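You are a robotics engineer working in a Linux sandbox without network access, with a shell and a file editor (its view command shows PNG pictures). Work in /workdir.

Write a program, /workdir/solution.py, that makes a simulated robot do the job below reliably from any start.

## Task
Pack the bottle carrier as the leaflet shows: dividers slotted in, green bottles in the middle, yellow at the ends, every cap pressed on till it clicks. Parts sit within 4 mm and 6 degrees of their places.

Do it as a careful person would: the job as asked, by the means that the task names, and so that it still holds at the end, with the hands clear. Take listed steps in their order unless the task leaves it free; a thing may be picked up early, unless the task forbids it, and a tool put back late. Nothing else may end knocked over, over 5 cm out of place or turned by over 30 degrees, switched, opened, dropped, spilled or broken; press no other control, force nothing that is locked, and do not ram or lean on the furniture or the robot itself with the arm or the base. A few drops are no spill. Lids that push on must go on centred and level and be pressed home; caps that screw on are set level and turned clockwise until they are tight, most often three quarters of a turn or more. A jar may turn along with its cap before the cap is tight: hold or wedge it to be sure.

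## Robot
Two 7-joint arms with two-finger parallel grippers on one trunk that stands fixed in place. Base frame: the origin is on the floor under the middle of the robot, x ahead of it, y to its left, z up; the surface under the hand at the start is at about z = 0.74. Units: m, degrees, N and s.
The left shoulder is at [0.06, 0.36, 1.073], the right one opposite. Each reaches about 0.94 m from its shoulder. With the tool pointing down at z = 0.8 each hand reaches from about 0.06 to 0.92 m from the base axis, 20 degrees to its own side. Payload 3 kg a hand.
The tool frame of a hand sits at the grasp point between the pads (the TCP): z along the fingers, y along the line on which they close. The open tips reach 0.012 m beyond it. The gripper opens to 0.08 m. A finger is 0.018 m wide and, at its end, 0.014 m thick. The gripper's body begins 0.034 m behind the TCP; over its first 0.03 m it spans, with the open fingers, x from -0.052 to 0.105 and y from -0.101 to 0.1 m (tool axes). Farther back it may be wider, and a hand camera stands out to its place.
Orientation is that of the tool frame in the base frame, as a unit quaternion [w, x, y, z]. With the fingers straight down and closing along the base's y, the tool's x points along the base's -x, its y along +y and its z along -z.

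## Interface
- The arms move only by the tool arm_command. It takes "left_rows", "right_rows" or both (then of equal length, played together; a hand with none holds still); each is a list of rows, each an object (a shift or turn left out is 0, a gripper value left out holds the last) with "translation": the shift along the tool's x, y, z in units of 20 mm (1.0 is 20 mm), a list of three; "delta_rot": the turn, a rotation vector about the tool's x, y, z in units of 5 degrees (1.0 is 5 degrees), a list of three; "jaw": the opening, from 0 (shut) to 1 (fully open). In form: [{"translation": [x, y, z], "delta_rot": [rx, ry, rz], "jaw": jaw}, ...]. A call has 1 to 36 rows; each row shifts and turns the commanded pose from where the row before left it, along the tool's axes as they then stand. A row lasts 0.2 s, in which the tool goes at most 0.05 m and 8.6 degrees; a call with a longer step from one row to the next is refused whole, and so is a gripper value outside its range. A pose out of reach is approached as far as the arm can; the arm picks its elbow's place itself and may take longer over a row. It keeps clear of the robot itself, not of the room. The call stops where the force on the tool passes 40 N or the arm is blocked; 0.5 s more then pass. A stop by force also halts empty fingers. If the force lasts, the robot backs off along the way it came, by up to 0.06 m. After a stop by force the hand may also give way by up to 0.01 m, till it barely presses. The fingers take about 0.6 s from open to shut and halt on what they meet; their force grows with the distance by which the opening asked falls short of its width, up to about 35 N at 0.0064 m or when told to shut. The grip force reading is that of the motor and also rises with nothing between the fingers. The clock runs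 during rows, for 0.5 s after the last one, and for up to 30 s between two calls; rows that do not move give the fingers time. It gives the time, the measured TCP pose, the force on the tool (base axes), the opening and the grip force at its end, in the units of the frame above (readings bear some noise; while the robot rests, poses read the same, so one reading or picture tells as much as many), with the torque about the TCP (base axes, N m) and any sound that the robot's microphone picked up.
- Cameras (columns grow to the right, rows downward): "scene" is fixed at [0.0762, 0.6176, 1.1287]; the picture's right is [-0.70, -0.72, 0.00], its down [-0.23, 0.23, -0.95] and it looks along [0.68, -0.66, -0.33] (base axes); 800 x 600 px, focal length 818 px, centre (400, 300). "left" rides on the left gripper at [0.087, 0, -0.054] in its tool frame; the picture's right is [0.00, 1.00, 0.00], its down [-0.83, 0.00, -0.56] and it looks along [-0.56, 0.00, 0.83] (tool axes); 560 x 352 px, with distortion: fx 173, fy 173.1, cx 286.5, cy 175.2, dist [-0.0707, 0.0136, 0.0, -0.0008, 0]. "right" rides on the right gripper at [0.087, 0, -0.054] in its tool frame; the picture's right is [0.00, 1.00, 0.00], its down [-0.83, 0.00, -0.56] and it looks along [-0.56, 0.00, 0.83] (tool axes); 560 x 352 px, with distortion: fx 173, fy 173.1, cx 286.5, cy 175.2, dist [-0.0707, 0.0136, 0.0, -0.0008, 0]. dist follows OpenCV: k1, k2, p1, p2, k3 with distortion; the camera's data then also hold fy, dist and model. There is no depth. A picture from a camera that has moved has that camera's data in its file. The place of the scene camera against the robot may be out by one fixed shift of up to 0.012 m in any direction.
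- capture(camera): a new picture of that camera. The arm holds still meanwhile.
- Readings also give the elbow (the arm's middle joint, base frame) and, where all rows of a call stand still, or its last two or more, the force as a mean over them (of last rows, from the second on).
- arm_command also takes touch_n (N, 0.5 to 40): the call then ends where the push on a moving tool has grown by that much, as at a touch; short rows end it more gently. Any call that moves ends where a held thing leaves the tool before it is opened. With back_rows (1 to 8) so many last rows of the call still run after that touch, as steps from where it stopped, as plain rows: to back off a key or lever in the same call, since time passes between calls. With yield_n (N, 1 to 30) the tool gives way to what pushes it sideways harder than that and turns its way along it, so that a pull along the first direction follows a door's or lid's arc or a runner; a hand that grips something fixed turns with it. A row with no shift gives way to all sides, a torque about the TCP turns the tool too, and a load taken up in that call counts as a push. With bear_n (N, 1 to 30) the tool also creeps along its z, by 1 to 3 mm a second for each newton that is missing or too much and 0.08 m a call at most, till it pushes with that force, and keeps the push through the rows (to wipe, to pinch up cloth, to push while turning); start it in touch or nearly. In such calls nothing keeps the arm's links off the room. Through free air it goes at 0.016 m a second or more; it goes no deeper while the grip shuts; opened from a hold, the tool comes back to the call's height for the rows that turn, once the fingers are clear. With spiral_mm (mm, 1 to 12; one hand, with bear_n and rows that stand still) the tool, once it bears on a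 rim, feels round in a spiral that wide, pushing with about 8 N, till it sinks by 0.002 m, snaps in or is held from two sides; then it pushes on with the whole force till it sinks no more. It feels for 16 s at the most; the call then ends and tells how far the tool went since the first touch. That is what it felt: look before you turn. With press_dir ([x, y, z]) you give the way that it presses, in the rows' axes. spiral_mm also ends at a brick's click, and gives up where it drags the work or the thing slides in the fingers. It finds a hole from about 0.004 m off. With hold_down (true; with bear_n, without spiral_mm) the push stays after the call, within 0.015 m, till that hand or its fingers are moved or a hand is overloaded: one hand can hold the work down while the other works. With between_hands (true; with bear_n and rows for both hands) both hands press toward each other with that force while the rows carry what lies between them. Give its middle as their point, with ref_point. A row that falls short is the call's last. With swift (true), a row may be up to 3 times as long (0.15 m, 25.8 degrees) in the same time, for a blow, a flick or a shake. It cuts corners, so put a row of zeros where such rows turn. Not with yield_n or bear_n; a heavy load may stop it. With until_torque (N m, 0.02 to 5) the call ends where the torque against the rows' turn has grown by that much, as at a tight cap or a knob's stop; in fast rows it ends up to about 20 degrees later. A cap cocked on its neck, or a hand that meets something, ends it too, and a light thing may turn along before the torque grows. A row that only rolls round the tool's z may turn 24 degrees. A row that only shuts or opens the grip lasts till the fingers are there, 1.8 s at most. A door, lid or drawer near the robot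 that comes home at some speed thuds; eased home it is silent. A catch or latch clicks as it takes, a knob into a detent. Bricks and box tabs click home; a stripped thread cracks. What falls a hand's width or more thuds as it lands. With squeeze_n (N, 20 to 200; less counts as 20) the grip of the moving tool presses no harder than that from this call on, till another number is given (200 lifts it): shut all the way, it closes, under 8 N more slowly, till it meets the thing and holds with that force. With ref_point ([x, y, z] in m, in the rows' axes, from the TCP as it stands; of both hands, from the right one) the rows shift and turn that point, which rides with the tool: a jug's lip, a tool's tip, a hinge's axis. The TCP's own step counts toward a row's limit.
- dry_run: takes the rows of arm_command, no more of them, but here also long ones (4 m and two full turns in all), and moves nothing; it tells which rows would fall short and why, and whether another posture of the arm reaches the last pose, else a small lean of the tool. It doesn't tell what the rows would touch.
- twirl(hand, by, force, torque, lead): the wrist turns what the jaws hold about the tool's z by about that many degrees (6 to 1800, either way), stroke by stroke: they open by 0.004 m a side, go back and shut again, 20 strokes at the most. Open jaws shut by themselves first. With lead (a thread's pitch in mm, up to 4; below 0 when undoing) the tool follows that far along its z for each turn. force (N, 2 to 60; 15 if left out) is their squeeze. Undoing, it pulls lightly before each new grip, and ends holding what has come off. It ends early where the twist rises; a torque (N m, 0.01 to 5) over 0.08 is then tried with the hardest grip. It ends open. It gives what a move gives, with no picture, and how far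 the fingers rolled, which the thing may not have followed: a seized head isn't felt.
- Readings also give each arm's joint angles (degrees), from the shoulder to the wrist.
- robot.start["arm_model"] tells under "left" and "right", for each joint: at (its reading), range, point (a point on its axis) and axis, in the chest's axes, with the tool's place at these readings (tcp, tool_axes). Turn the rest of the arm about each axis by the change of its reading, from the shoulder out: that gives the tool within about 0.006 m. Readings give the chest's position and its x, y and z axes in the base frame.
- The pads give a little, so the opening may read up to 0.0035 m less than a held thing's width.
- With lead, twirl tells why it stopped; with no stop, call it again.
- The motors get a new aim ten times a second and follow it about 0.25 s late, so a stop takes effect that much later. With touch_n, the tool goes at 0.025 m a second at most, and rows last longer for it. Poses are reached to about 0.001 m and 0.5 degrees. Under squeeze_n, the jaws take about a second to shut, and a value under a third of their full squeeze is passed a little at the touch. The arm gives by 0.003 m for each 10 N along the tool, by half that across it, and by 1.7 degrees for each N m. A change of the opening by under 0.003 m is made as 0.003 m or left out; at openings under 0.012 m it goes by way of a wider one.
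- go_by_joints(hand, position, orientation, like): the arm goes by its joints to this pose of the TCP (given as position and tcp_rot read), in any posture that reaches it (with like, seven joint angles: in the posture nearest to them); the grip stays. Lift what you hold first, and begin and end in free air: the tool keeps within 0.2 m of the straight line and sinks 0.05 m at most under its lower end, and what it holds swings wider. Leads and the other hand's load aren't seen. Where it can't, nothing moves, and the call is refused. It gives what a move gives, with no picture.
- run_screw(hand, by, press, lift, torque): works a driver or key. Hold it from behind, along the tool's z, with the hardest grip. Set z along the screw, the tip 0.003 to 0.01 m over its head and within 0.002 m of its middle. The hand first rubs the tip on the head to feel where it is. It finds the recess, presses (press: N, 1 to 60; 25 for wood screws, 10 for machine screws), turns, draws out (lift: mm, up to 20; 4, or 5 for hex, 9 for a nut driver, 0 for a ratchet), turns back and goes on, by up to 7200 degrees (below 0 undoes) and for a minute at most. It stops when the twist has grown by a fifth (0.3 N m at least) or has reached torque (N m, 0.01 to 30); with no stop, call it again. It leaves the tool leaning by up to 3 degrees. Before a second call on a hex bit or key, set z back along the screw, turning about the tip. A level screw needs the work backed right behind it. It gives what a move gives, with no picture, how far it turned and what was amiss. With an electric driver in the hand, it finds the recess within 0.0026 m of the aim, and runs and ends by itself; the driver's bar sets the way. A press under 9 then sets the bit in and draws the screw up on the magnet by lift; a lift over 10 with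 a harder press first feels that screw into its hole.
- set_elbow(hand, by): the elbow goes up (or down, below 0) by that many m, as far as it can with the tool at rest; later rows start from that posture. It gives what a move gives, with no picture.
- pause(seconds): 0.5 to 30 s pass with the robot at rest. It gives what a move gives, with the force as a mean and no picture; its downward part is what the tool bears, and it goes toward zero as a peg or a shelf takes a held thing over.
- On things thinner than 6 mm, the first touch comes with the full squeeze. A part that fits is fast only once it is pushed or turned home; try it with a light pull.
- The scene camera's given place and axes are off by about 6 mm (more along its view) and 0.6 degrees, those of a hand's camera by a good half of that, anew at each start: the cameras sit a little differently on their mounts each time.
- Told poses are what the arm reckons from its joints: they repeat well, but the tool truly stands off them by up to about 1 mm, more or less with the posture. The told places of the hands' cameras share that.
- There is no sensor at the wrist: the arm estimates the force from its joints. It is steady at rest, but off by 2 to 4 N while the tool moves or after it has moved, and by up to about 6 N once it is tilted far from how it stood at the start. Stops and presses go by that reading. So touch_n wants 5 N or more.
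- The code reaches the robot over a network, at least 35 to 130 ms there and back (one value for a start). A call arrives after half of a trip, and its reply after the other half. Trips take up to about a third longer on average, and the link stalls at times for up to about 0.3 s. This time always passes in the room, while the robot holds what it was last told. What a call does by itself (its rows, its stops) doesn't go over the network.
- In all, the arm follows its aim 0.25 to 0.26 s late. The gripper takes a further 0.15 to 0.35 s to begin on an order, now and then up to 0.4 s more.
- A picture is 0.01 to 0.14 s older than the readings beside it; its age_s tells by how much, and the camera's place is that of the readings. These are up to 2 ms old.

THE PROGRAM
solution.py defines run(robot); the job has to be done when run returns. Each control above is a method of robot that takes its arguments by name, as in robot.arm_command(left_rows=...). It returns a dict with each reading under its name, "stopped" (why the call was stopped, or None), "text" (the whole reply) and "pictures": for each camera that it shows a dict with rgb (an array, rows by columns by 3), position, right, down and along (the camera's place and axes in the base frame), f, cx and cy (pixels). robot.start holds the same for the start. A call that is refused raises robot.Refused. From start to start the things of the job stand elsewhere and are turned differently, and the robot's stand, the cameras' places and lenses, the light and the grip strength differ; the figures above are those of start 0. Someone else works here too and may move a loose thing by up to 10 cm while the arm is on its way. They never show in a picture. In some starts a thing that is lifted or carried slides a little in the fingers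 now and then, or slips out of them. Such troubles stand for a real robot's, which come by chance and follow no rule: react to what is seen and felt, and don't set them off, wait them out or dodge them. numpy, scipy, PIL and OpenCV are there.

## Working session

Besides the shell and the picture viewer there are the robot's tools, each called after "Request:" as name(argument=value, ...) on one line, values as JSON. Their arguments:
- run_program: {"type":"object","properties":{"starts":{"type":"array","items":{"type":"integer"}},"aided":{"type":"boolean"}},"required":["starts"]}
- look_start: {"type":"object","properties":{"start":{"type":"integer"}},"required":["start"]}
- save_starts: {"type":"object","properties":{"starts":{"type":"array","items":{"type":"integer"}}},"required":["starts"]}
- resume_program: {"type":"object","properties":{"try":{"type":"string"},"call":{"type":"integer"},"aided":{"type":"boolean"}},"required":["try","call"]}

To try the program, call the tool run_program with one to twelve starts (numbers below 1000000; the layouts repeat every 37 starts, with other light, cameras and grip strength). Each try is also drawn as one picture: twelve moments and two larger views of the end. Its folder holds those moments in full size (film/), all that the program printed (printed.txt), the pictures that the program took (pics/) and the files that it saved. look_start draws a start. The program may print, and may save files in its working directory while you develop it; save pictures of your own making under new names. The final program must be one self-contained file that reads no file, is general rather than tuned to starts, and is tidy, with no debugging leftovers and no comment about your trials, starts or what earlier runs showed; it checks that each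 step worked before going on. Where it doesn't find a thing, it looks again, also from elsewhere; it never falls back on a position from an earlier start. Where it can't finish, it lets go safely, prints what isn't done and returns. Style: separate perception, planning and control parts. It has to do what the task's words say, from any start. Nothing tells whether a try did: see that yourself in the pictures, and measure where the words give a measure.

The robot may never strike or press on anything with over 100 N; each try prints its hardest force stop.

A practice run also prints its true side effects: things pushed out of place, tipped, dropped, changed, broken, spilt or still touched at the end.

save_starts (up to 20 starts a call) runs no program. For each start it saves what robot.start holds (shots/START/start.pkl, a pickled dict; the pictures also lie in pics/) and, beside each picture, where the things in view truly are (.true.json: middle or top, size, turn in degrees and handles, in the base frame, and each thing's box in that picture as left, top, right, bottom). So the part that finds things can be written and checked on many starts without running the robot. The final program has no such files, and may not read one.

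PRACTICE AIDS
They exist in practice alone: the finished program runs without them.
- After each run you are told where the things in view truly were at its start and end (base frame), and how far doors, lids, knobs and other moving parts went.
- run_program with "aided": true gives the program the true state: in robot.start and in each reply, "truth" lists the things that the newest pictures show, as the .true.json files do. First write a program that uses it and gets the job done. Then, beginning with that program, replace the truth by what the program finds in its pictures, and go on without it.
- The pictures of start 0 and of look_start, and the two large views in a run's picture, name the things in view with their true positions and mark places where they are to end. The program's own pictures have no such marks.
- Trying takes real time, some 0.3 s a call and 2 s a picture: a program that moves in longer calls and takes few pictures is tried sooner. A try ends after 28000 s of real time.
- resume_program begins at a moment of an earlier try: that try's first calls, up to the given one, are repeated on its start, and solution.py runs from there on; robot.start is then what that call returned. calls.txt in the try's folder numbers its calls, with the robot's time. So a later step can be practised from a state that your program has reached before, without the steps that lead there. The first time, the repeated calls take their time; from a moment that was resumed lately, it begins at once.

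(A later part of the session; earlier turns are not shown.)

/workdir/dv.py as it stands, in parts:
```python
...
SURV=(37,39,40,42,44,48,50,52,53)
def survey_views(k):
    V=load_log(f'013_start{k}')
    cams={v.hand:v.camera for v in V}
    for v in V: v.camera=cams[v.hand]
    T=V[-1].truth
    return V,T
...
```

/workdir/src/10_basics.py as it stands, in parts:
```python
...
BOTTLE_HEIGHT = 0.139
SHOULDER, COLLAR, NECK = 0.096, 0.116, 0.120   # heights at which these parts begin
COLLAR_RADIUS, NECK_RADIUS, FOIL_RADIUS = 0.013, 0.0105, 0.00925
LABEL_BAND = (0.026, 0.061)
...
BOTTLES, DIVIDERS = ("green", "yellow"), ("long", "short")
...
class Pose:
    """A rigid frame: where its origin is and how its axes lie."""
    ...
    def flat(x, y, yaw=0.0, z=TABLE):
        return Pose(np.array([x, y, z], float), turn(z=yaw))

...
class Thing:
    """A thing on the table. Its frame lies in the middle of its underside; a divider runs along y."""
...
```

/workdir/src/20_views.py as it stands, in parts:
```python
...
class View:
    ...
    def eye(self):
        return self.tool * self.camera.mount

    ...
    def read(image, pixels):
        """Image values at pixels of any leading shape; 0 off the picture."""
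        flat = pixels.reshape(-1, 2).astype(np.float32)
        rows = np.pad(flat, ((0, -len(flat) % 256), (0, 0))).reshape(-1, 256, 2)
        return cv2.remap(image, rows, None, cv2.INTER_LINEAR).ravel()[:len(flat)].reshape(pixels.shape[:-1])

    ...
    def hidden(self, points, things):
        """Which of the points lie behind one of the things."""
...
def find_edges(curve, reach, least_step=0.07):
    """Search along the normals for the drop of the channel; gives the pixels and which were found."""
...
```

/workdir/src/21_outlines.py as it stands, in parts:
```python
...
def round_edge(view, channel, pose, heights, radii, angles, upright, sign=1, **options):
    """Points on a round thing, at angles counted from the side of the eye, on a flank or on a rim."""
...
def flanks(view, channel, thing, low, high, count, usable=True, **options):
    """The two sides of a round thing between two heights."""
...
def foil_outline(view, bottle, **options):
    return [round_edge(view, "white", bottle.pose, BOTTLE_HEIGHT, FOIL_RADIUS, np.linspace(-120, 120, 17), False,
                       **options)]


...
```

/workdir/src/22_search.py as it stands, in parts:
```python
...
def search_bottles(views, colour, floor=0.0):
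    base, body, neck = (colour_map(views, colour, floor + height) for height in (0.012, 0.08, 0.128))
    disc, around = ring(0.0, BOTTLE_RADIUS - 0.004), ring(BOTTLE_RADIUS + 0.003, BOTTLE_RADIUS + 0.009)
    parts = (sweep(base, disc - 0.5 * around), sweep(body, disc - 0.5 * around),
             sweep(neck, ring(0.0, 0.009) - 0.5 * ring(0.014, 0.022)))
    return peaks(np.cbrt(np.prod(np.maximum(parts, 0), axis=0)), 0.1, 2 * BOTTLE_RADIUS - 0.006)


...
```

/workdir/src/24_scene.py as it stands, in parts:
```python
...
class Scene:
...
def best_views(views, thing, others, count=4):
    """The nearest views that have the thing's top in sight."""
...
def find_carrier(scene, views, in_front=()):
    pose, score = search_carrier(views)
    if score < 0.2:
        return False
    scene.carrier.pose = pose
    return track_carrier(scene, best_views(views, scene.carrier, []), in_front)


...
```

```bash
cd /workdir && cat src/24_scene.py src/40_control.py
```

```text
# ---- What is known of the scene ----------------------------------------------------------

ON_TABLE = (10, 10, 0, 0, 0, 0)        # spreads for refine: sliding, and sliding with turning
ON_TABLE_TURNED = (10, 10, 0, 0, 0, 5)


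@dataclass(eq=False)
class Seat:
    kind: str
    place: Pose        # in the carrier's frame
    filled: bool = False


def leaflet_seats():
    """The places of all parts, in the order of the leaflet."""
    cells = [(x * CELL_PITCH, y * CELL_PITCH) for y in (0.5, -0.5, 1.5, -1.5) for x in (0.5, -0.5)]
    return [Seat("long", Pose.flat(0, 0, 0, CARRIER_FLOOR)),
            *(Seat("short", Pose.flat(0, y * CELL_PITCH, 90, CARRIER_FLOOR)) for y in (0, 1, -1)),
            *(Seat("green" if abs(y) < CELL_PITCH else "yellow", Pose.flat(x, y, 0, CARRIER_FLOOR)) for x, y in cells),
            *(Seat("cap", Pose.flat(x, y, 0, CARRIER_FLOOR + BOTTLE_HEIGHT - CAP_OVERLAP)) for x, y in cells)]


class Scene:
    def __init__(self):
        self.carrier = Thing("carrier", Pose.flat(0, 0))
        self.rack = Thing("rack", Pose.flat(0, 0))
        self.slots = [Thing(kind, self.rack.pose * Pose.flat(x, 0, 0, RACK_FLOOR))
                      for kind, x in zip(("short", "short", "short", "long"), RACK_SLOTS)]
        self.loose = []
        self.seats = leaflet_seats()

    @property
    def racked(self):
        return [divider for divider in self.slots if divider]

    def seated(self, seat):
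        return Thing(seat.kind, self.carrier.pose * seat.place)

    @property
    def packed(self):
        return [self.seated(seat) for seat in self.seats if seat.filled]

    def open_seats(self, *kinds):
        return [seat for seat in self.seats if not seat.filled and seat.kind in kinds]

    def things(self, *without):
        everything = [self.carrier, self.rack, *self.racked, *self.loose, *self.packed]
        return [thing for thing in everything if thing not in without]

    def move_rack(self, pose):
        change = pose * self.rack.pose.inverse()
        for thing in (self.rack, *self.racked):
            thing.pose = change * thing.pose

    def remove(self, thing):
        self.slots = [None if divider is thing else divider for divider in self.slots]
        self.loose = [other for other in self.loose if other is not thing]


def best_views(views, thing, others, count=4):
    """The nearest views that have the thing's top in sight."""
    top = thing.pose.world([UP * thing.height])

    def drawback(view):
        covered = view.read(view.open_area, view.project(top))[0] < 0.5 or view.hidden(top, others)[0]
        return np.linalg.norm(view.eye.at - top) + covered
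    return sorted(views, key=drawback)[:count]


def track_carrier(scene, views, in_front=()):
    """Correct the carrier's pose; False if it is not about where it was."""
    others = [thing for thing in (*scene.loose, *scene.packed, *in_front) if thing.kind not in DIVIDERS]
    pose, fit = refine([scene.carrier], views, ON_TABLE_TURNED, (7, 3, 2), others)
    if fit.support < 0.6 or fit.count < 20:
        return False
    scene.carrier.pose = pose
    return True


def find_carrier(scene, views, in_front=()):
    pose, score = search_carrier(views)
    if score < 0.2:
        return False
    scene.carrier.pose = pose
    return track_carrier(scene, best_views(views, scene.carrier, []), in_front)


def find_rack(scene, views):
    pose, score = search_rack(views, scene.slots, scene.carrier)
    if score < 0.2:
        return False
    scene.move_rack(pose)
    if scene.racked:
        lead = scene.racked[0]
        pose, _ = refine(scene.racked, best_views(views, lead, []), ON_TABLE_TURNED, (5, 3, 2),
                         [scene.carrier, *scene.loose, *scene.packed])
        scene.move_rack(pose * lead.pose.inverse() * scene.rack.pose)
    return True


def confirmed(candidates, views, others, least_support):
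    """Those of the candidates whose outline is really in the pictures, the clearest first."""
    ranked = []
    for thing in candidates:
        thing.pose, fit = refine([thing], best_views(views, thing, others), ON_TABLE, (6, 3, 2), others)
        if fit.support >= least_support and fit.count >= 14:
            ranked.append((fit.support, thing))
    found = []
    for _, thing in sorted(ranked, key=lambda pair: -pair[0]):
        if all(other.gap(thing.middle) > 0.008 for other in (*found, *others)):
            found.append(thing)
    return found


def read_scene(scene, views, held):
    """Find everything anew; gives the kinds of the things that should be about but were not found."""
    scene.loose = []
    missing = [] if find_carrier(scene, views) else ["carrier"]
    wanted = {kind: len(scene.open_seats(kind)) - held.count(kind) for kind in (*BOTTLES, "cap")}
    for kind, count in wanted.items():
        others = [scene.carrier, *scene.packed, *scene.loose]
        spots = search_caps(views) if kind == "cap" else search_bottles(views, kind)
        candidates = [Thing(kind, pose) for pose, _ in spots if all(other.gap(pose.at + 0.01 * UP) > 0 for other in others)]
        found = confirmed(candidates[:count + 8], views, others, 0.45)[:count] if count else []
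        scene.loose += found
        missing += [kind] * (count - len(found))
    return missing + ([] if find_rack(scene, views) else ["rack"])


def locate(scene, thing, views):
    """Correct the pose of a thing from close views; False if it is not about where it was."""
    spread = ON_TABLE_TURNED if thing.kind in DIVIDERS else ON_TABLE
    pose, fit = refine([thing], views, spread, (7, 3, 2), scene.things(thing, scene.rack, *scene.racked))
    if fit.support < 0.45 or fit.count < 9:
        return False
    thing.pose = pose
    return True


def locate_neck(view, bottle, in_front):
    """Where the mouth of a packed bottle is, or None if its foil is not seen."""
    pose, fit = refine([bottle], [view], (3, 3, 0, 0, 0, 0), (6, 3, 2), in_front, foil_outline)
    return pose.world(UP * BOTTLE_HEIGHT) if fit.count >= 9 else None


def measure_load(view, tool, load):
    """How a held thing lies in the tool's frame, or None if it is not seen.

    The jaws leave it free only to slide along the pads and to turn about the line on which they close.
    """
    thing = load.moved_to(tool * load.pose)
    grip = thing.pose.local(tool.at)
    if load.kind in DIVIDERS:
        spread, along, about = (0.5, 8, 8, 10, 0, 0), np.array([0, 1, 0]), np.array([1, 0, 0])
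    else:
        spread, along, about = (5, 0.3, 5, 0, 10, 0), np.array([1, 0, 0]), np.array([0, 1, 0])

    def attempt(slide, sink, angle):
        axes = turn(*(angle * about))
        start = thing.pose * Pose(grip - axes @ grip + 1e-3 * (slide * along - sink * UP), axes)
        return refine([thing.moved_to(start)], [view], spread, (6, 3, 2), outline=HELD_OUTLINES[load.kind])

    pose, fit = attempt(0, 0, 0)
    if fit.support < 0.7:
        starts = product((-6, 0, 6), (0, 6), (-20, -10, 0, 10, 20))
        pose, fit = max((attempt(*start) for start in starts), key=lambda result: result[1].count)
    return tool.inverse() * pose if fit.support > 0.45 else None


# ======================================================================================
# Control
# ======================================================================================

TRAVEL_STEP, TURN_STEP, LAST_STEP = 0.04, 8.0, 0.004       # per row
ROWS_PER_CALL = 36


class Arm:
    """Moves one arm, and keeps track of the pose that its rows have commanded."""

    def __init__(self, robot, name):
        self.robot, self.name = robot, name
        self.side = 1 if name == "left" else -1
        self.reply = robot.start
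        self.aim = self.pose
        self.camera = Camera(robot.start["pictures"][name])

    def reading(self, what):
        return self.reply[f"{self.name}_{what}"]

    @property
    def pose(self):
        axes = Rotation.from_quat(np.roll(self.reading("tcp_rot"), -1)).as_matrix()
        return Pose(np.array(self.reading("position")), axes)

    @property
    def opening(self):
        return self.reading("gripper_width")

    @property
    def force(self):
        return np.array(self.reading("ft_force"))

    def look(self):
        picture = self.robot.capture(camera=self.name)["pictures"][self.name]
        return View(self.camera, picture, self.reading("position"), self.opening)

    def _path(self, start, end, step):
        """Poses from start to end; the turn about the vertical goes the way that the wrist allows."""
        first, last = (wrap(pose.yaw, wrist_centre(self.side, pose.at)) for pose in (start, end))
        rest = turn(z=-first) @ start.axes
        lean = turn_between(rest, turn(z=-last) @ end.axes)
        length = np.linalg.norm(end.at - start.at)
        angle = abs(last - first) + np.linalg.norm(lean)
        count = max(1, int(np.ceil(max(length / step, angle / TURN_STEP) - 1e-6)))
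        shares = np.linspace(0, 1, count + 1)[1:]
        if length / count > 2 * LAST_STEP:
            shares = np.insert(shares, -1, 1 - LAST_STEP / length)
        return [Pose(start.at + s * (end.at - start.at), turn(z=first + s * (last - first)) @ rest @ turn(*(s * lean)))
                for s in shares]

    def _send(self, rows, **options):
        self.reply = self.robot.arm_command(**{f"{self.name}_rows": rows}, **options)

    def _resync(self):
        """Keep the reckoned aim near the readings; False if the arm did not get to it."""
        pose = self.pose
        miss, twist = pose.at - self.aim.at, turn_between(self.aim.axes, pose.axes)
        if self.reply["stopped"] or "out of reach" in self.reply["text"] or np.linalg.norm(miss) > 0.012:
            self.aim = pose
            return False
        self.aim = Pose(self.aim.at + 0.4 * miss, self.aim.axes @ turn(*(0.4 * twist)))
        return True

    def try_move(self, *goals, step=TRAVEL_STEP, opening=None, **options):
        """Go through the goals in straight lines; False if stopped on the way."""
        poses = []
        for goal in goals:
            poses += self._path(poses[-1] if poses else self.aim, goal, step)
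        for first in range(0, len(poses), ROWS_PER_CALL):
            rows = []
            for pose in poses[first:first + ROWS_PER_CALL]:
                rows.append({"translation": (self.aim.local(pose.at) / 0.02).tolist(),
                             "delta_rot": (turn_between(self.aim.axes, pose.axes) / 5).tolist()})
                self.aim = pose
            if opening is not None:
                rows[0]["jaw"] = opening / FULL_OPENING
            self._send(rows, **options)
            if not self._resync():
                return False
        return True

    def move(self, *goals, **options):
        if not self.try_move(*goals, **options):
            raise Setback(f"the {self.name} arm was stopped: {self.reply['stopped'] or 'out of reach'}")

    def settle(self, goal, tolerance=0.0003):
        """Come down on the goal in short steps, again and again until the reading agrees sideways."""
        bias = np.zeros(3)
        for _ in range(5):
            self.move(goal.shifted(*(bias + 0.005 * UP)), goal.shifted(*bias), step=0.005)
            miss = (goal.at - self.pose.at) * [1, 1, 0]
            if np.linalg.norm(miss) < tolerance:
                break
            bias = 0.4 * miss

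    def set_opening(self, opening):
        self._send([{"jaw": opening / FULL_OPENING}])
        self._resync()
```

```bash
cd /workdir && cat src/30_planning.py dv.py dev_tail.py build.sh
```

```text
# ======================================================================================
# Planning
# ======================================================================================

SHOULDER_AT = np.array([0.06, 0.36, 1.073])
ARM_LENGTH, WRIST_OFFSET, TOOL_LENGTH = 0.713, 0.088, 0.207
CLEAR_HEIGHT = 0.905           # above everything that stands on the table
MARGIN = 0.005
GRIP_HEIGHT = {"cap": 0.016, "carrier": 0.055, **dict.fromkeys(DIVIDERS, 0.050), **dict.fromkeys(BOTTLES, 0.1325)}
GRIP_WIDTH = {"cap": 2 * CAP_RADIUS, "carrier": CARRIER_WALL, **dict.fromkeys(DIVIDERS, DIVIDER_THICKNESS),
              **dict.fromkeys(BOTTLES, 2 * NECK_RADIUS)}
PICK_OPENING = {kind: width + (0.011 if kind in DIVIDERS else 0.018) for kind, width in GRIP_WIDTH.items()}
RELEASE_OPENING = {kind: max(width + 0.008, 0.014) for kind, width in GRIP_WIDTH.items()}
COST_OF_MOVING = {"cap": 1.0, **dict.fromkeys(BOTTLES, 2.0)}
HOME_RADIUS = 0.038

# One way to put a hand somewhere; blockers are the loose things that have to be moved first.
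Option = namedtuple("Option", "cost side tool blockers")
NO_OPTION = Option(np.inf, 0, None, frozenset())


def cheapest(options):
    return min(options, key=lambda option: option.cost, default=NO_OPTION)


def wrist_centre(side, at):
    """The yaw of a downward tool at which the last joint is in the middle of its range."""
    return np.degrees(np.arctan2(at[1] - side * SHOULDER_AT[1], at[0] - SHOULDER_AT[0])) - 45 * side


def strain(side, *tools):
    """How awkward the worst of these poses is for an arm (side 1 is left); infinite if it is out of reach."""
    worst = 0.0
    for tool in tools:
        forward = tool.axes[:, 2]
        back = SHOULDER_AT * [1, side, 1] - (tool.at - TOOL_LENGTH * forward)
        along = back @ forward
        spare = ARM_LENGTH - np.hypot(along, np.linalg.norm(back - along * forward) - WRIST_OFFSET)
        twist = abs(wrap(tool.yaw - wrist_centre(side, tool.at)))
        across = -side * tool.at[1]
        if not 0.006 < spare < 0.5 or twist > 150 or across > 0.25:
            return np.inf
        worst = max(worst, 0.4 * ramp(spare, 0.04, 0.0) + 0.2 * (twist / 150) ** 4 + 0.2 * ramp(across, -0.1, 0.25))
    return worst


def box_points(x, y, z, spacing=0.012):
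    """A lattice through a box, given as the ranges along its axes."""
    ticks = [np.linspace(low, high, int(np.ceil((high - low) / spacing)) + 1) for low, high in (x, y, z)]
    return np.stack(np.meshgrid(*ticks), axis=-1).reshape(-1, 3)


@lru_cache
def hand_points(opening):
    """Points on the fingers and on the underside and edges of the gripper's body, in the tool's frame."""
    fingers = [(x, side * (opening / 2 + depth), z) for side in (-1, 1) for x in (-0.009, 0.0, 0.009)
               for z, thickness in ((0.012, 0.014), (0.002, 0.015), (-0.01, 0.018), (-0.022, 0.026))
               for depth in (0.0, thickness / 2, thickness)]
    body = [box_points(x, y, (z, z)) for z in (-0.034, -0.07)
            for x, y in (((-0.052, 0.036), (-0.101, 0.101)), ((0.048, 0.105), (-0.036, 0.036)))]
    return np.concatenate([fingers, *body])


def thing_points(thing):
    """Points on the upright faces of a box, or round the foot of a round thing."""
    if thing.kind not in BOXES:
        return thing.pose.world([turn(z=angle)[:, 0] * PROFILES[thing.kind][1][0] for angle in range(0, 360, 30)])
    x, y, height = BOXES[thing.kind]
    points = box_points((-x, x), (-y, y), (0.01, 0.01))
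    return thing.pose.world(points[np.isclose(np.abs(points[:, :2]), (x, y)).any(axis=1)])


def swept(points, shift):
    steps = np.linspace(0, 1, int(np.linalg.norm(shift) / 0.012) + 2)
    return (points + steps[:, None, None] * shift).reshape(-1, 3)


def gaps(points, things):
    """The least distance from the points to each thing that is near them."""
    low, high = points.min(axis=0), points.max(axis=0)
    found = {}
    for thing in things:
        middle, reach = thing.middle, thing.radius + 0.02
        if (middle > low - reach).all() and (middle < high + reach).all():
            near = points[(np.abs(points - middle) < reach).all(axis=1)]
            if len(near):
                found[thing] = thing.gap(near).min()
    return found


def hindrance(points, things, movable):
    """The things in the way of the points, and a cost: small for a tight fit, infinite if they cannot be moved."""
    near = gaps(points, things)
    blockers = frozenset(thing for thing, gap in near.items() if gap < MARGIN)
    if not blockers <= set(movable):
        return frozenset(), np.inf
    return blockers, 0.4 * ramp(min((gap for gap in near.values() if gap >= MARGIN), default=1.0), 0.016, MARGIN)


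def clearing_cost(blockers):
    return sum(COST_OF_MOVING[thing.kind] for thing in blockers)


def carry_height(tool, load=None):
    """Height of the TCP at which the fingers and what they hold pass over everything."""
    lowest = (tool * load.pose).at[2] if load else np.inf
    return CLEAR_HEIGHT + max(tool.at[2] - lowest, 0.02)


def grips(kind):
    """The tool poses that hold a thing of this kind, in its own frame, each with a cost."""
    height = GRIP_HEIGHT[kind]
    if kind == "carrier":
        x, y = CARRIER_HALF - CARRIER_WALL / 2
        spots = [(sx * x, sy * CELL_PITCH / 2, 90) for sx, sy in product((-1, 1), repeat=2)]
        spots += [(sx * CELL_PITCH / 2, sy * y, 0) for sx, sy in product((-1, 1), repeat=2)]
        return [(0.2 * (yaw == 0), Pose.hand((x, y, height), yaw + flip)) for x, y, yaw in spots for flip in (0, 180)]
    if kind in DIVIDERS:
        offsets = (0.0, 0.026, -0.026) if kind == "long" else (0.018, -0.018, 0.032, -0.032)
        return [(6 * abs(y) + abs(lean) / 20, Pose.hand((0, y, height), yaw, lean))
                for lean in (0, 12) for y in offsets for yaw in (90, -90)]
    return [(abs(lean) / 30, Pose.hand((0, 0, height), yaw, lean))
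            for lean in (0, -8, 10, 20) for yaw in range(0, 360, 15)]


def pick_options(thing, obstacles, movable, shift=None):
    """The ways to grip a thing and then lift it or, with a shift, slide it over the table."""
    hand = hand_points(PICK_OPENING[thing.kind])
    for cost, grip in grips(thing.kind):
        tool = thing.pose * grip
        if shift is None:
            later = tool.at_height(carry_height(tool, Thing(thing.kind, grip.inverse())))
        else:
            later = tool.shifted(*shift)
        strains = {side: strain(side, tool, later) for side in (1, -1)}
        if min(strains.values()) < np.inf:
            points = tool.world(hand)
            blockers, tight = hindrance(points if shift is None else swept(points, shift), obstacles, movable)
            cost += tight + clearing_cost(blockers)
            yield from (Option(cost + extra, side, tool, blockers) for side, extra in strains.items()
                        if cost + extra < np.inf)


def put_option(side, load, place, obstacles, movable=()):
    """The best tool pose that brings a held thing to a place, turned in any way that looks the same."""
    hand = hand_points(RELEASE_OPENING[load.kind])
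    options = []
    for yaw in range(0, 360, 180 if load.kind in DIVIDERS else 15):
        tool = place * Pose.flat(0, 0, yaw, 0) * load.pose.inverse()
        cost = strain(side, tool, tool.at_height(carry_height(tool, load)))
        if cost < np.inf:
            blockers, tight = hindrance(tool.world(hand), obstacles, movable)
            options.append(Option(cost + tight + clearing_cost(blockers), side, tool, blockers))
    return cheapest(options)


def seat_obstacles(scene, seat):
    """What the hand must miss at a seat; the fingers may enter the carrier and pass the part's own bottle."""
    place = scene.seated(seat).pose
    packed = [thing for thing in scene.packed if thing.kind not in DIVIDERS and distance(thing.pose, place) > 0.01]
    return [*scene.loose, *packed]


def plan_transfer(scene, things, seats):
    """Choose a thing, a grip and a seat that the same arm can serve; gives (pick, thing, seat) or None."""
    picks = [(pick, thing) for thing in things
             for pick in pick_options(thing, scene.things(thing, scene.rack), scene.loose)]
    best, best_cost = None, np.inf
    for pick, thing in sorted(picks, key=lambda pair: pair[0].cost)[:60]:
        if pick.cost >= best_cost or best and pick.cost > best[0].cost + 0.15 and best_cost < pick.cost + 0.9:
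            break
        load = thing.moved_to(pick.tool.inverse() * thing.pose)
        for seat in sorted(seats, key=lambda seat: -pick.side * scene.seated(seat).pose.at[1]):
            put = put_option(pick.side, load, scene.seated(seat).pose, seat_obstacles(scene, seat), scene.loose)
            if put.cost < np.inf:
                if pick.cost + put.cost < best_cost:
                    best = pick._replace(blockers=(pick.blockers | put.blockers) - {thing}), thing, seat
                    best_cost = pick.cost + put.cost
                break
    return best


def plan_parking(scene, side, load, near, reserved):
    """A free spot on the table for a held thing, well away from the reserved things; gives the put option."""
    spots = box_points((0.33, 0.66), (-0.40, 0.40), (TABLE + 0.01,) * 2, 0.02)
    room = np.min([*(thing.gap(spots) - 0.11 for thing in (scene.carrier, scene.rack, *reserved)),
                   *(thing.gap(spots) - 0.06 for thing in scene.loose)], axis=0)
    costs = np.linalg.norm(spots[:, :2] - near, axis=1) + 20 * np.maximum(-room, 0)
    for spot in spots[np.argsort(costs)[:150]]:
        option = put_option(side, load, Pose.flat(*spot[:2]), scene.things())
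        if option.cost < 0.6:
            return option
    return NO_OPTION


# ---- Sliding the rack and the carrier ------------------------------------------------------

# The handle is what the hand grips: the carrier itself, or a divider in the rack.
Slide = namedtuple("Slide", "cost shift handle pick blockers")
NO_SLIDE = Slide(np.inf, None, None, None, frozenset())


def slide_option(bodies, handles, shift, obstacles, movable):
    if not shift.any():
        return Slide(0.0, shift, None, None, frozenset())
    blockers, tight = hindrance(swept(np.concatenate([thing_points(body) for body in bodies]), shift),
                                obstacles, movable)
    if tight == np.inf:
        return NO_SLIDE
    options = [Slide(0.2 + tight + pick.cost + clearing_cost(blockers - pick.blockers), shift, handle, pick,
                     blockers | pick.blockers)
               for handle in handles for pick in pick_options(handle, obstacles, movable, shift)]
    return min(options, key=lambda slide: slide.cost, default=NO_SLIDE)


def choose_slide(shifts, outlook, slide_by):
    """The best slide. outlook(shift) gives the cost and the blockers of the work that follows it."""
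    best = NO_SLIDE
    for (cost, blockers), shift in sorted(((outlook(shift), shift) for shift in shifts),
                                          key=lambda pair: pair[0][0] + clearing_cost(pair[0][1])):
        if cost + clearing_cost(blockers) >= best.cost:
            break
        slide = slide_by(shift)
        total = cost + slide.cost + clearing_cost(blockers - slide.blockers)
        if total < best.cost:
            best = slide._replace(cost=total)
    return best


def shift_grid(x, y, spacing):
    """Shifts on a grid through zero that covers both ranges."""
    ticks = [spacing * np.arange(np.floor(low / spacing), np.ceil(high / spacing) + 1) for low, high in (x, y)]
    return [np.array([dx, dy, 0.0]) for dx, dy in product(*ticks)]


def summed(options):
    """Cost and blockers of several options together; a blocker has to be moved only once."""
    cost = sum(option.cost - clearing_cost(option.blockers) for option in options) / max(len(options), 1)
    return cost, frozenset().union(*(option.blockers for option in options))


def plan_rack_pull(scene):
    """Where to slide the rack so that each of its dividers can be taken; the carrier will make way."""
    def outlook(shift):
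        cost, blockers = summed([cheapest(pick_options(divider.moved_to(divider.pose.shifted(*shift)),
                                                       scene.loose, scene.loose)) for divider in scene.racked])
        return 2 * cost + 6 * np.linalg.norm(shift), blockers

    shorts = [divider for divider in scene.racked if divider.kind == "short"]
    return choose_slide(shift_grid((-0.18, 0.0), (-0.06, 0.06), 0.015), outlook,
                        lambda shift: slide_option([scene.rack, *scene.racked], shorts, shift, scene.loose, scene.loose))


def plan_rack_return(scene, home):
    def outlook(shift):
        away = distance(scene.rack.pose.shifted(*shift), home)
        cost, blockers = summed([cheapest(pick_options(divider.moved_to(divider.pose.shifted(*shift)),
                                                       scene.loose, scene.loose)) for divider in scene.racked])
        return cost + 3 * away + (20 + 100 * away) * (away > HOME_RADIUS), blockers

    back = (home.at - scene.rack.pose.at) * [1, 1, 0]
    shifts = [np.zeros(3), *(back + extra for extra in shift_grid((-0.06, 0.012), (-0.036, 0.036), 0.012))]
    return choose_slide(shifts, outlook, lambda shift: slide_option(
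        [scene.rack, *scene.racked], scene.racked, shift, [scene.carrier, *scene.loose], scene.loose))


def slide_carrier_by(scene, shift):
    return slide_option([scene.carrier], [scene.carrier], shift, [scene.rack, *scene.racked, *scene.loose], scene.loose)


def plan_work_spot(scene, rack_shift):
    """Where to slide the carrier so that the rack has room and the dividers can be put in."""
    rack_path = swept(np.concatenate([thing_points(thing) for thing in (scene.rack, *scene.racked)]), rack_shift)

    def outlook(shift):
        carrier = scene.carrier.moved_to(scene.carrier.pose.shifted(*shift))
        if carrier.gap(rack_path).min() < (0.012 if rack_shift.any() else 0.0):
            return np.inf, frozenset()
        side = 1 if carrier.pose.at[1] > 0 else -1
        loads = {kind: Thing(kind, grips(kind)[0][1].inverse()) for kind in DIVIDERS}
        cost, blockers = summed([put_option(side, loads[seat.kind], carrier.pose * seat.place, scene.loose, scene.loose)
                                 for seat in scene.open_seats(*DIVIDERS)])
        return cost + 3 * np.linalg.norm(shift), blockers

    return choose_slide(shift_grid((-0.22, 0.0), (-0.08, 0.08), 0.02), outlook, partial(slide_carrier_by, scene))


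def hemmed_in(scene, carrier_pose):
    """The caps that could no longer be picked up once the carrier stands packed at this pose."""
    carrier = Thing("carrier", carrier_pose)
    full = [carrier, *(Thing(seat.kind, carrier_pose * seat.place) for seat in scene.seats if seat.kind in BOTTLES)]
    caps = [thing for thing in scene.loose if thing.kind == "cap"]
    return frozenset(cap for cap in caps if carrier.gap(cap.middle) < 0.075 and (
        carrier.gap(cap.middle) < 0.05 or not any(pick.cost < 1 for pick in pick_options(cap, full, ()))))


def plan_packing_spot(scene, home):
    """Where to slide the carrier for the bottles and caps: near its home, in reach, and clear of the caps."""
    def outlook(shift):
        pose = scene.carrier.pose.shifted(*shift)
        away = distance(pose, home)
        cells = [Pose.hand(pose.world([0.026, y, 0]), 0).at_height(1.04) for y in (-0.078, -0.026, 0.026, 0.078)]
        reach = [strain(side, cell) for side, half in ((-1, cells[:2]), (1, cells[2:])) for cell in half]
        return min(max(reach), 3.0) + (4 + 10 * away) * (away > HOME_RADIUS), hemmed_in(scene, pose)

    back = (home.at - scene.carrier.pose.at) * [1, 1, 0]
    shifts = [np.zeros(3), *(back + extra for extra in shift_grid((-0.072, 0.018), (-0.036, 0.036), 0.018))]
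    return choose_slide(shifts, outlook, partial(slide_carrier_by, scene))


import glob,pickle,time,sys
exec(''.join(open(f).read() for f in sorted(glob.glob('/workdir/src/*.py'))))
from tools import sheet
np.set_printoptions(precision=2,suppress=True,linewidth=200)
def load_log(run):
    out=[]
    for h,p,pos,op,off,cast,truth in pickle.load(open(f'/workdir/runs/{run}/log.pkl','rb')):
        cam=Camera(p); cam.mount=off if isinstance(off,Pose) else Pose(*off) if isinstance(off,tuple) else MOUNT.nudged(off); cam.cast=cast
        v=View(cam,p,pos,op); v.truth=truth; v.hand=h; out.append(v)
    return out
def bgr(v): return v.picture['rgb'][...,::-1].copy()
def zoom(v,box=(180,130,400,310),s=3,curves=(),label=None):
    x0,y0,x1,y1=box
    im=cv2.resize(bgr(v)[y0:y1,x0:x1],None,fx=s,fy=s,interpolation=cv2.INTER_CUBIC)
    for c in curves:
        if c.view is not v: continue
        for p,u in zip(c.pixels,c.usable):
            q=(p-[x0,y0]+0.5)*s-0.5
            cv2.circle(im,(int(q[0]*8),int(q[1]*8)),8,(255,0,255) if u else (255,255,0),-1,cv2.LINE_AA,3)
    if label is not None: cv2.putText(im,str(label),(4,16),0,0.55,(255,0,0),2)
    return im
def start_views(k):
    S=pickle.load(open(f'/workdir/shots/{k}/start.pkl','rb'))
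    V=[View(Camera(S['pictures'][h]),S['pictures'][h],S[h+'_position'],0.08) for h in ('left','right')]
    import json
    T={}
    for c in ('scene','left','right'):
        for x in json.load(open(f'/workdir/shots/{k}/pics/000_{c}.true.json'))['things']: T[tuple(x['centre'])]=x
    return V,list(T.values())
SURV=(37,39,40,42,44,48,50,52,53)
def survey_views(k):
    V=load_log(f'013_start{k}')
    cams={v.hand:v.camera for v in V}
    for v in V: v.camera=cams[v.hand]
    T=V[-1].truth
    return V,T
def marks(v,curves,box,s=4,reach=2,label=None,others=()):
    x0,y0,x1,y1=box
    im=cv2.resize(bgr(v)[y0:y1,x0:x1],None,fx=s,fy=s,interpolation=cv2.INTER_CUBIC)
    for c in curves:
        c=c._replace(usable=c.usable&~v.hidden(c.points,others))
        e,f=find_edges(c,reach)
        for p,u,q,g in zip(c.pixels,c.usable,e,f):
            if not u: continue
            d=lambda p,col,r: cv2.circle(im,tuple(int(a*8) for a in ((p-[x0,y0]+0.5)*s-0.5)),r,col,-1,cv2.LINE_AA,3)
            ok=g and np.linalg.norm(p-q)<0.8
            d(p,(255,255,0) if ok else (255,0,255),12)
            if g and not ok: d(q,(255,0,0),10)
    if label is not None: cv2.putText(im,str(label),(4,16),0,0.55,(255,0,0),2)
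    return im
def around(v,p,w,h):
    x,y=v.project(p); x=int(np.clip(x-w/2,0,560-w)); y=int(np.clip(y-h/2,0,352-h)); return (x,y,x+w,y+h)
def wrist_centre(side, at):
    return np.degrees(np.arctan2(at[1] - 0.36 * side, at[0] - 0.06)) - 45 * side

def calibrate(camera, views, guess):
    def model(values):
        camera.offset = values[:6]
        pose = guess.nudged([*values[6:9], 0, 0, values[9]])
        return [c for v in views for c in carrier_outline(v, pose) + pad_outline(v)]
    f = fit_outline(model, (*MOUNT_SPREAD, 30, 30, 1, 10), (14, 10, 6, 3, 2))
    camera.offset = f.values[:6]
    return guess.nudged([*f.values[6:9], 0, 0, f.values[9]]), f
def fit_carrier(views, guess, reaches=(6,3,2)):
    place = lambda v: guess.nudged([*v[:3], 0, 0, v[3]])
    f = fit_outline(lambda v: [c for w in views for c in carrier_outline(w, place(v))], (20, 20, 0.7, 10), reaches)
    return place(f.values), f
import pickle
LOG=[]
_look=Arm.look
def _logged(self):
    g=self.robot.capture(camera=self.name); self.truth=g.get('truth')
    LOG.append((self.name,g['pictures'][self.name],self.reading('position'),self.opening,self.camera.offset.copy(),self.camera.cast,self.truth))
    return View(self.camera,g['pictures'][self.name],self.reading('position'),self.opening)
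Arm.look=_logged
np.set_printoptions(precision=2,suppress=True,linewidth=200)
def dump(): pickle.dump(LOG,open('log.pkl','wb'))
def extra(a):
    return [l for l in a.reply['text'].split('\n') if not any(l.startswith(k) for k in ('t:','left_','right_','chest','left joints','right joints'))]
def show(a,*w): print(*w,'p',a.pose.at*1e3,'F',a.force,'w',a.opening,extra(a))
def tr(a,i):
    a.look(); x=a.truth[i]; print('   T',i,x['name'],x['centre'],x['yaw'],x['tilt'],x['foot_top_z']); return x
def prelude(robot):
    L,R=Arm(robot,'left'),Arm(robot,'right'); T=robot.start['truth']
    L.move(Pose.hand([0.42,0.42,1.08],0))
    g=Pose.flat(T[1]['centre'][0]-0.10,T[1]['centre'][1]+0.025)
    R.move(Pose.hand(g.at+[0.06,0,0.23],0)); v1=R.look()
    R.move(Pose.hand(g.at+[0.0,0.02,0.22],90)); v2=R.look()
    c,f=calibrate(R.camera,[v1,v2],g); print('cal',f)
    return L,R,T,c
def drag(a,grip,goal):
    a.move(grip.at_height(0.93),opening=0.02); a.move(grip,step=0.02); a.set_opening(0)
    a.move(goal,step=0.01); a.set_opening(0.02); a.move(goal.at_height(0.93))
#!/bin/sh
cd /workdir; cat src/*.py "$@" > solution.py
```

View /workdir/start0/pics/000_scene.png

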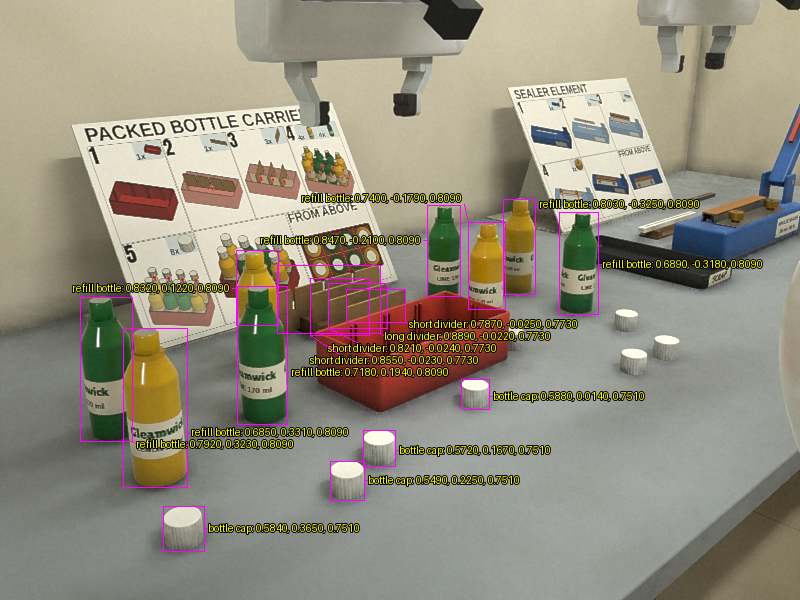

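```bash
cd /workdir && cat t7.py t8.py e4.py e3.py && cat tools.py && ls runs runs/013_start37
```

```text
exec(open('dv.py').read())
import os
names=lambda b:[f'{t.kind[0]}{t.pose.xy}' for t in b]
SC={}
for k in SURV:
    V,T=survey_views(k); t=time.time(); sc=Scene(); m=read_scene(sc,V,[]); SC[k]=sc
    print(k,m,f'{time.time()-t:.1f}s'); t=time.time()
    ch,rh=sc.carrier.pose,sc.rack.pose
    r=plan_rack_pull(sc); print('  rack %.2f'%r.cost,r.shift,names(r.blockers),f'{time.time()-t:.1f}s'); t=time.time()
    w=plan_work_spot(sc,r.shift); print('  work %.2f'%w.cost,w.shift,names(w.blockers),f'{time.time()-t:.1f}s'); t=time.time()
    for b in r.blockers|w.blockers: sc.remove(b)
    sc.carrier.pose=sc.carrier.pose.shifted(*w.shift); sc.move_rack(sc.rack.pose.shifted(*r.shift))
    for kind in ('long','short','short','short'):
        if len(sc.racked)==1:
            q=plan_rack_return(sc,rh); print('  back %.2f'%q.cost,q.shift,names(q.blockers),f'{time.time()-t:.1f}s'); sc.move_rack(sc.rack.pose.shifted(*q.shift))
        p,d,s=plan_transfer(sc,[d for d in sc.racked if d.kind==kind][-1:],sc.open_seats(kind)[:1])
        if p.blockers or p.cost>0.8: print('  div',kind,p.cost,names(p.blockers))
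        sc.remove(d); s.filled=True
    t=time.time(); f=plan_packing_spot(sc,ch); P=sc.carrier.pose.shifted(*f.shift); print('  pack %.2f'%f.cost,P.xy-ch.xy,names(f.blockers),names(hemmed_in(sc,P)),f'{time.time()-t:.1f}s')
    for b in f.blockers|hemmed_in(sc,P): sc.remove(b)
    sc.carrier.pose=P; line='  '; t=time.time()
    for kind in ('green','yellow','cap'):
        while [x for x in sc.loose if x.kind==kind]:
            q=plan_transfer(sc,[x for x in sc.loose if x.kind==kind],sc.open_seats(kind))
            if q is None: line+=' NONE'; break
            p,d,s=q; line+=f' {kind[0]}{"LR"[p.side<0]}{p.cost:.1f}{names(p.blockers) or ""}'; sc.remove(d); s.filled=True
    print(line,f'{time.time()-t:.1f}s')
exec(open('dv.py').read())
ims=[]
for k in SURV:
    V,T=survey_views(k); sc=Scene(); find_carrier(sc,V); line=''
    for kind in BOTTLES:
        for p,s in search_bottles(V,kind)[:6]:
            t=Thing(kind,p); W=best_views(V,t,[sc.carrier]); t.pose,f=refine([t],W,ON_TABLE,(6,3,2),[sc.carrier]); line+=f' {kind[0]}{s:.2f}/{f.support:.2f}/{f.count}'
            if kind=='yellow' and s>0.3 and f.support<0.45 and len(ims)<12:
                ims+=[marks(v,bottle_outline(v,t),around(v,t.pose.world([0,0,0.1]),80,80),4.5) for v in W]
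    print(k,line)
sheet(ims,'tmp/a.png',4)
def run(robot):
    L,R=Arm(robot,'left'),Arm(robot,'right')
    V=[L.look(),R.look()]
    c,s=search_carrier(V)
    for A,B in ((L,R),(R,L)):
        B.move(Pose.hand([0.42,0.33*B.side,1.05],0))
        A.move(Pose.hand(c.at+[0.06,0,0.23],0)); v1=A.look()
        c2,s=search_carrier([v1]); print(c.xy,c2.xy,c2.yaw)
        A.move(Pose.hand(c.at+[0.0,-0.02*A.side,0.22],-90*A.side)); v2=A.look()
        c3,s=search_carrier([v1,v2])
        c,f=calibrate(A.camera,[v1,v2],c3); print('cal %.2f'%f.support,f.values[:9],c.at*1e3,'%.1f'%c.yaw)
        for x,y,z in ((0.74,0.2,1.03),(0.70,0.40,1.03),(0.42,0.33,1.05)):
            A.move(Pose.hand([x,y*A.side,z],0)); A.look()
    dump()
def put_div(R,c,i,base,off):
    x=tr(R,i); g=Pose.hand([*x['centre'][:2],0.795],x['yaw']+180).nudged([off,0,0,0,0,0])
    R.move(g.at_height(0.93),opening=0.02);R.move(g.at_height(0.86)); R.look(); R.settle(g); R.set_opening(0)
    R.move(R.aim.at_height(0.90),step=0.015); R.look()
    R.move((c*base).shifted(z=0.045));R.move((c*base).shifted(z=0.01)); c,f=fit_carrier([R.look()],c)
    goal=c*base; R.settle(goal); R.try_move(goal.shifted(z=-0.062),step=0.004,touch_n=7); show(R,'down'); tr(R,i)
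    R.set_opening(0.02); R.move(R.aim.at_height(0.93)); c,f=fit_carrier([R.look()],c); print(c.at*1e3,c.yaw)
    return c
def put_bottle(A,c,i,cell,offs=()):
    x=tr(A,i); g=Pose.hand([*x['centre'][:2],0.868],0)
    A.move(A.aim.at_height(1.0),g.at_height(1.0),opening=0.05); A.look(); A.move(g.at_height(0.92)); A.look(); A.settle(g); A.look(); A.set_opening(0); show(A,'grip'); tr(A,i)
    A.move(A.aim.at_height(1.03),step=0.02); tr(A,i)
    base=Pose.hand([*cell,CARRIER_HEIGHT+0.128],0)
    A.move((c*base).at_height(1.03)); tr(A,i); A.move((c*base).shifted(z=0.012)); c,f=fit_carrier([A.look()],c); print(f); tr(A,i)
    for dx,dy in offs:
        goal=(c*base).shifted(dx*1e-3,dy*1e-3,0.002); A.settle(goal); e=(A.pose.at-goal.at)*1e3; c0=c
        ok=A.try_move(goal.shifted(z=-0.025),step=0.003,touch_n=6); e2=(A.pose.at-goal.at)*1e3; F=A.force
        A.move(A.aim.at_height(goal.at[2]+0.007)); c,f=fit_carrier([A.look()],c)
        print('bottle',dx,dy,'err',e[:2],e2[:2],'in' if ok else 'STOP','depth below rim %.1f'%(-e2[2]-2),F,'carrier moved',(c.at-c0.at)[:2]*1e3,'%.2f'%(c.yaw-c0.yaw),'%.2f'%f.support); tr(A,i)
    goal=c*base; A.settle(goal); A.try_move(goal.shifted(z=-0.062),step=0.004,touch_n=7); show(A,'down'); tr(A,i)
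    A.set_opening(0.04); A.move(A.aim.at_height(0.95)); tr(A,i)
    return c
def put_cap(A,i,b,off,z=0.7555,**opt):
    x=tr(A,i); g=Pose.hand([*x['centre'][:2],z],0)
    A.move(A.aim.at_height(0.95),g.at_height(0.95),opening=0.05); A.look(); A.move(g.at_height(0.81)); A.look(); A.settle(g); A.look(); A.set_opening(0); show(A,'grip'); tr(A,i)
    A.move(A.aim.at_height(0.95),step=0.02); tr(A,i)
    x=tr(A,b); goal=Pose.hand([x['centre'][0]+off[0]*1e-3,x['centre'][1]+off[1]*1e-3,0.883+z-0.74+0.003],0)
    A.move(goal.at_height(0.95)); A.look(); A.move(goal.at_height(0.925)); A.look(); A.settle(goal); tr(A,i)
    A.try_move(goal.shifted(z=-0.03),step=0.002,touch_n=6); show(A,'touch'); tr(A,i); tr(A,b)
    for n in (12,20,30):
        A.try_move(A.aim.shifted(z=-0.015),step=0.002,touch_n=n); show(A,'press',n); print({k:v for k,v in A.reply.items() if 'sound' in k or 'heard' in k}); tr(A,i)
    A.move(A.aim.shifted(z=0.004)); show(A,'eased')
    A.set_opening(0.04); A.move(A.aim.at_height(0.95)); tr(A,i); tr(A,b)

def arms(robot):
    P={h:robot.capture(camera=h)['pictures'][h] for h in ('left','right')}
    robot.start['pictures']=P
    return Arm(robot,'left'),Arm(robot,'right')

def cap_scan(A,i,b,offs,final,z=0.7555,**opt):
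    x=tr(A,i); g=Pose.hand([*x['centre'][:2],z],0)
    A.move(A.aim.at_height(0.95),g.at_height(0.95),opening=0.05); A.look(); A.move(g.at_height(0.81)); A.look(); A.settle(g); A.look(); A.set_opening(0); show(A,'grip'); tr(A,i)
    A.move(A.aim.at_height(0.95),step=0.02); tr(A,i)
    for off in offs+[final]:
        x=tr(A,b); goal=Pose.hand([x['centre'][0]+off[0]*1e-3,x['centre'][1]+off[1]*1e-3,0.883+z-0.74+0.003],0)
        A.move(goal.at_height(A.aim.at[2])); A.move(goal.at_height(0.915)); A.look(); A.settle(goal); tr(A,i)
        if off is final: break
        ok=A.try_move(goal.shifted(z=-0.016),step=0.002,touch_n=6); print('OFF',off,ok,(A.pose.at-goal.at)*1e3,A.force,A.reply.get('heard')); tr(A,i); tr(A,b)
        A.move(A.aim.at_height(0.915),step=0.005)
    if opt:
        A._send([{}]*3,**opt); show(A,'bear'); A.aim=A.pose
    else:
        A.try_move(goal.shifted(z=-0.05),step=0.002,touch_n=30); show(A,'press'); A.aim=A.pose
    tr(A,i); tr(A,b)
    A.set_opening(0.04); A.try_move(A.aim.at_height(0.95)); show(A,'up'); tr(A,i); tr(A,b)
def run(robot):
    L,R=arms(robot)
    cap_scan(R,12,9,[(1,0),(0,-1.5),(-2,0),(0,2.5),(3,0),(0,-4),(-5,0)],[0,0]); dump()
    cap_scan(R,13,10,[],[2.5,0],bear_n=25,spiral_mm=5); dump()
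    cap_scan(R,14,8,[],[0,0],bear_n=28); dump()
import cv2, numpy as np, pickle, json, glob
def crop(src, box, scale, out):
    im=cv2.imread(src); x0,y0,x1,y1=box
    cv2.imwrite(out, cv2.resize(im[y0:y1,x0:x1],None,fx=scale,fy=scale,interpolation=cv2.INTER_CUBIC))
def sheet(files,out,cols,scale=1):
    ims=[cv2.imread(f) if isinstance(f,str) else f for f in files]
    ims=[cv2.resize(i,None,fx=scale,fy=scale,interpolation=cv2.INTER_AREA if scale<1 else cv2.INTER_CUBIC) for i in ims]
    h=max(i.shape[0] for i in ims); w=max(i.shape[1] for i in ims)
    rows=(len(ims)+cols-1)//cols
    S=np.zeros((rows*h,cols*w,3),np.uint8)
    for k,i in enumerate(ims):
        S[k//cols*h:k//cols*h+i.shape[0],k%cols*w:k%cols*w+i.shape[1]]=i
    cv2.imwrite(out,S)
def project(c,P):
    P=np.asarray(P,float); d=P-np.array(c['position'])
    z=d@np.array(c['along']); x=d@np.array(c['right'])/z; y=d@np.array(c['down'])/z
    if 'dist' in c:
        k1,k2,p1,p2,k3=c['dist']; r2=x*x+y*y; s=1+k1*r2+k2*r2*r2+k3*r2**3
        x,y=x*s+2*p1*x*y+p2*(r2+2*x*x), y*s+p1*(r2+2*y*y)+2*p2*x*y
    return np.stack([c['f']*x+c['cx'],c.get('fy',c['f'])*y+c['cy']],-1)
def load(png):
    c=json.load(open(png[:-4]+'.json')); c['bgr']=cv2.imread(png); return c
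def ortho(c,o,eu,ev,w,h,res,grid=0.01):
    u,v=np.meshgrid(np.arange(int(w/res))*res,np.arange(int(h/res))*res)
    P=np.array(o)+u[...,None]*np.array(eu)+v[...,None]*np.array(ev)
    uv=project(c,P).astype(np.float32)
    im=cv2.remap(c['bgr'],uv[...,0],uv[...,1],cv2.INTER_CUBIC)
    if grid:
        ov=im.copy()
        for k in range(int(w/grid)+1): cv2.line(ov,(round(k*grid/res),0),(round(k*grid/res),im.shape[0]),(255,255,0) if k%5==0 else (255,255,255))
        for k in range(int(h/grid)+1): cv2.line(ov,(0,round(k*grid/res)),(im.shape[1],round(k*grid/res)),(255,255,0) if k%5==0 else (255,255,255))
        im=cv2.addWeighted(im,.75,ov,.25,0)
    return im
runs:
002_start1
003_start0
004_start0
005_start0
006_start0
007_start0
008_start1
008_start2
008_start5
008_start6
009_start1
010_start1
011_start1
012_start1
013_start37
013_start39
013_start40
013_start42
013_start44
013_start48
013_start50
013_start52
013_start53
013_start55

runs/013_start37:
calls.txt
film
film.png
log.pkl
pics
printed.txt
solution.py
```

```bash
cd /workdir && cat > t9.py <<'EOF'
exec(open('dv.py').read())
from collections import defaultdict
R=defaultdict(list)
for k in SURV:
    V,T=survey_views(k); sc=Scene(); find_carrier(sc,V)
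    B=[]
    for kind in BOTTLES:
        for p,s in search_bottles(V,kind)[:4]:
            x=min(T[4:12],key=lambda x:np.linalg.norm(np.array(x['centre'][:2])-p.xy))
            B.append(Thing(kind,Pose.flat(*x['centre'][:2])))
    for t in B:
        others=[sc.carrier,*[b for b in B if b is not t]]
        for v in best_views(V,t,others):
            d=np.linalg.norm(v.eye.at-t.middle)
            cs={'foil':foil_outline(v,t)}
            for ch in ('tinted',t.kind):
                cs['body '+ch]=flanks(v,ch,t,LABEL_BAND[1]+0.008,SHOULDER-0.003,5)
                cs['base '+ch]=flanks(v,ch,t,0.004,LABEL_BAND[0]-0.004,5)
                cs['neck '+ch]=flanks(v,ch,t,NECK+0.003,BOTTLE_HEIGHT-0.003,4)
                cs['shoulder '+ch]=flanks(v,ch,t,SHOULDER+0.003,COLLAR-0.004,4)
            cs['foilc']=[round_edge(v,t.kind,t.pose,BOTTLE_HEIGHT,FOIL_RADIUS,np.linspace(-120,120,17),False,sign=-1)]
            for n,cc in cs.items():
                for c in cc:
                    c=c._replace(usable=c.usable&~v.hidden(c.points,others))
                    e,f=find_edges(c,3)
                    r=((e-c.pixels)*c.normals).sum(1)
                    R[t.kind,n]+=[(a,b,d) for a,b,u in zip(r,f,c.usable) if u]
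for key in sorted(R):
    a=np.array(R[key]); f=a[:,1]>0; r=a[f,0]
    print(key,len(a),'found %.2f'%f.mean(),'median %.2f'%np.median(r),'mad %.2f'%np.median(abs(r-np.median(r))),'q',np.percentile(r,[10,90]),'dist %.2f'%np.median(a[:,2]))
EOF
python3 t9.py
```

```text
('green', 'base green') 1369 found 0.14 median -1.20 mad 1.01 q [-2.76  0.38] dist 0.32
('green', 'base tinted') 1369 found 0.63 median -0.69 mad 0.89 q [-2.6   1.02] dist 0.32
('green', 'body green') 1397 found 0.95 median -0.95 mad 0.47 q [-1.99 -0.06] dist 0.32
('green', 'body tinted') 1397 found 0.99 median -0.58 mad 0.43 q [-1.54  0.2 ] dist 0.32
('green', 'foil') 2395 found 0.87 median 0.16 mad 0.58 q [-1.01  1.1 ] dist 0.32
('green', 'foilc') 2395 found 0.63 median -0.22 mad 0.60 q [-1.17  1.03] dist 0.32
('green', 'neck green') 1132 found 0.69 median 0.32 mad 0.75 q [-1.11  1.74] dist 0.32
('green', 'neck tinted') 1132 found 0.89 median 0.69 mad 0.83 q [-0.87  2.22] dist 0.32
('green', 'shoulder green') 965 found 0.95 median -0.44 mad 0.58 q [-1.61  0.76] dist 0.33
('green', 'shoulder tinted') 965 found 0.97 median -0.26 mad 0.56 q [-1.42  0.91] dist 0.33
('yellow', 'base tinted') 1406 found 0.67 median -0.83 mad 0.94 q [-2.54  2.45] dist 0.32
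('yellow', 'base yellow') 1406 found 0.74 median -0.05 mad 0.53 q [-1.43  0.87] dist 0.32
('yellow', 'body tinted') 1435 found 1.00 median -0.89 mad 0.48 q [-1.87 -0.05] dist 0.32
('yellow', 'body yellow') 1435 found 1.00 median -0.60 mad 0.39 q [-1.44  0.14] dist 0.32
('yellow', 'foil') 2425 found 0.86 median 0.32 mad 0.57 q [-0.91  1.37] dist 0.32
('yellow', 'foilc') 2425 found 0.76 median 0.08 mad 0.60 q [-0.91  1.42] dist 0.32
('yellow', 'neck tinted') 1144 found 0.89 median 0.71 mad 0.90 q [-0.78  2.43] dist 0.32
('yellow', 'neck yellow') 1144 found 0.86 median 0.53 mad 0.69 q [-0.64  2.2 ] dist 0.32
('yellow', 'shoulder tinted') 959 found 0.99 median -0.55 mad 0.58 q [-1.56  0.76] dist 0.33
('yellow', 'shoulder yellow') 959 found 0.99 median -0.01 mad 0.50 q [-0.94  1.08] dist 0.33
```

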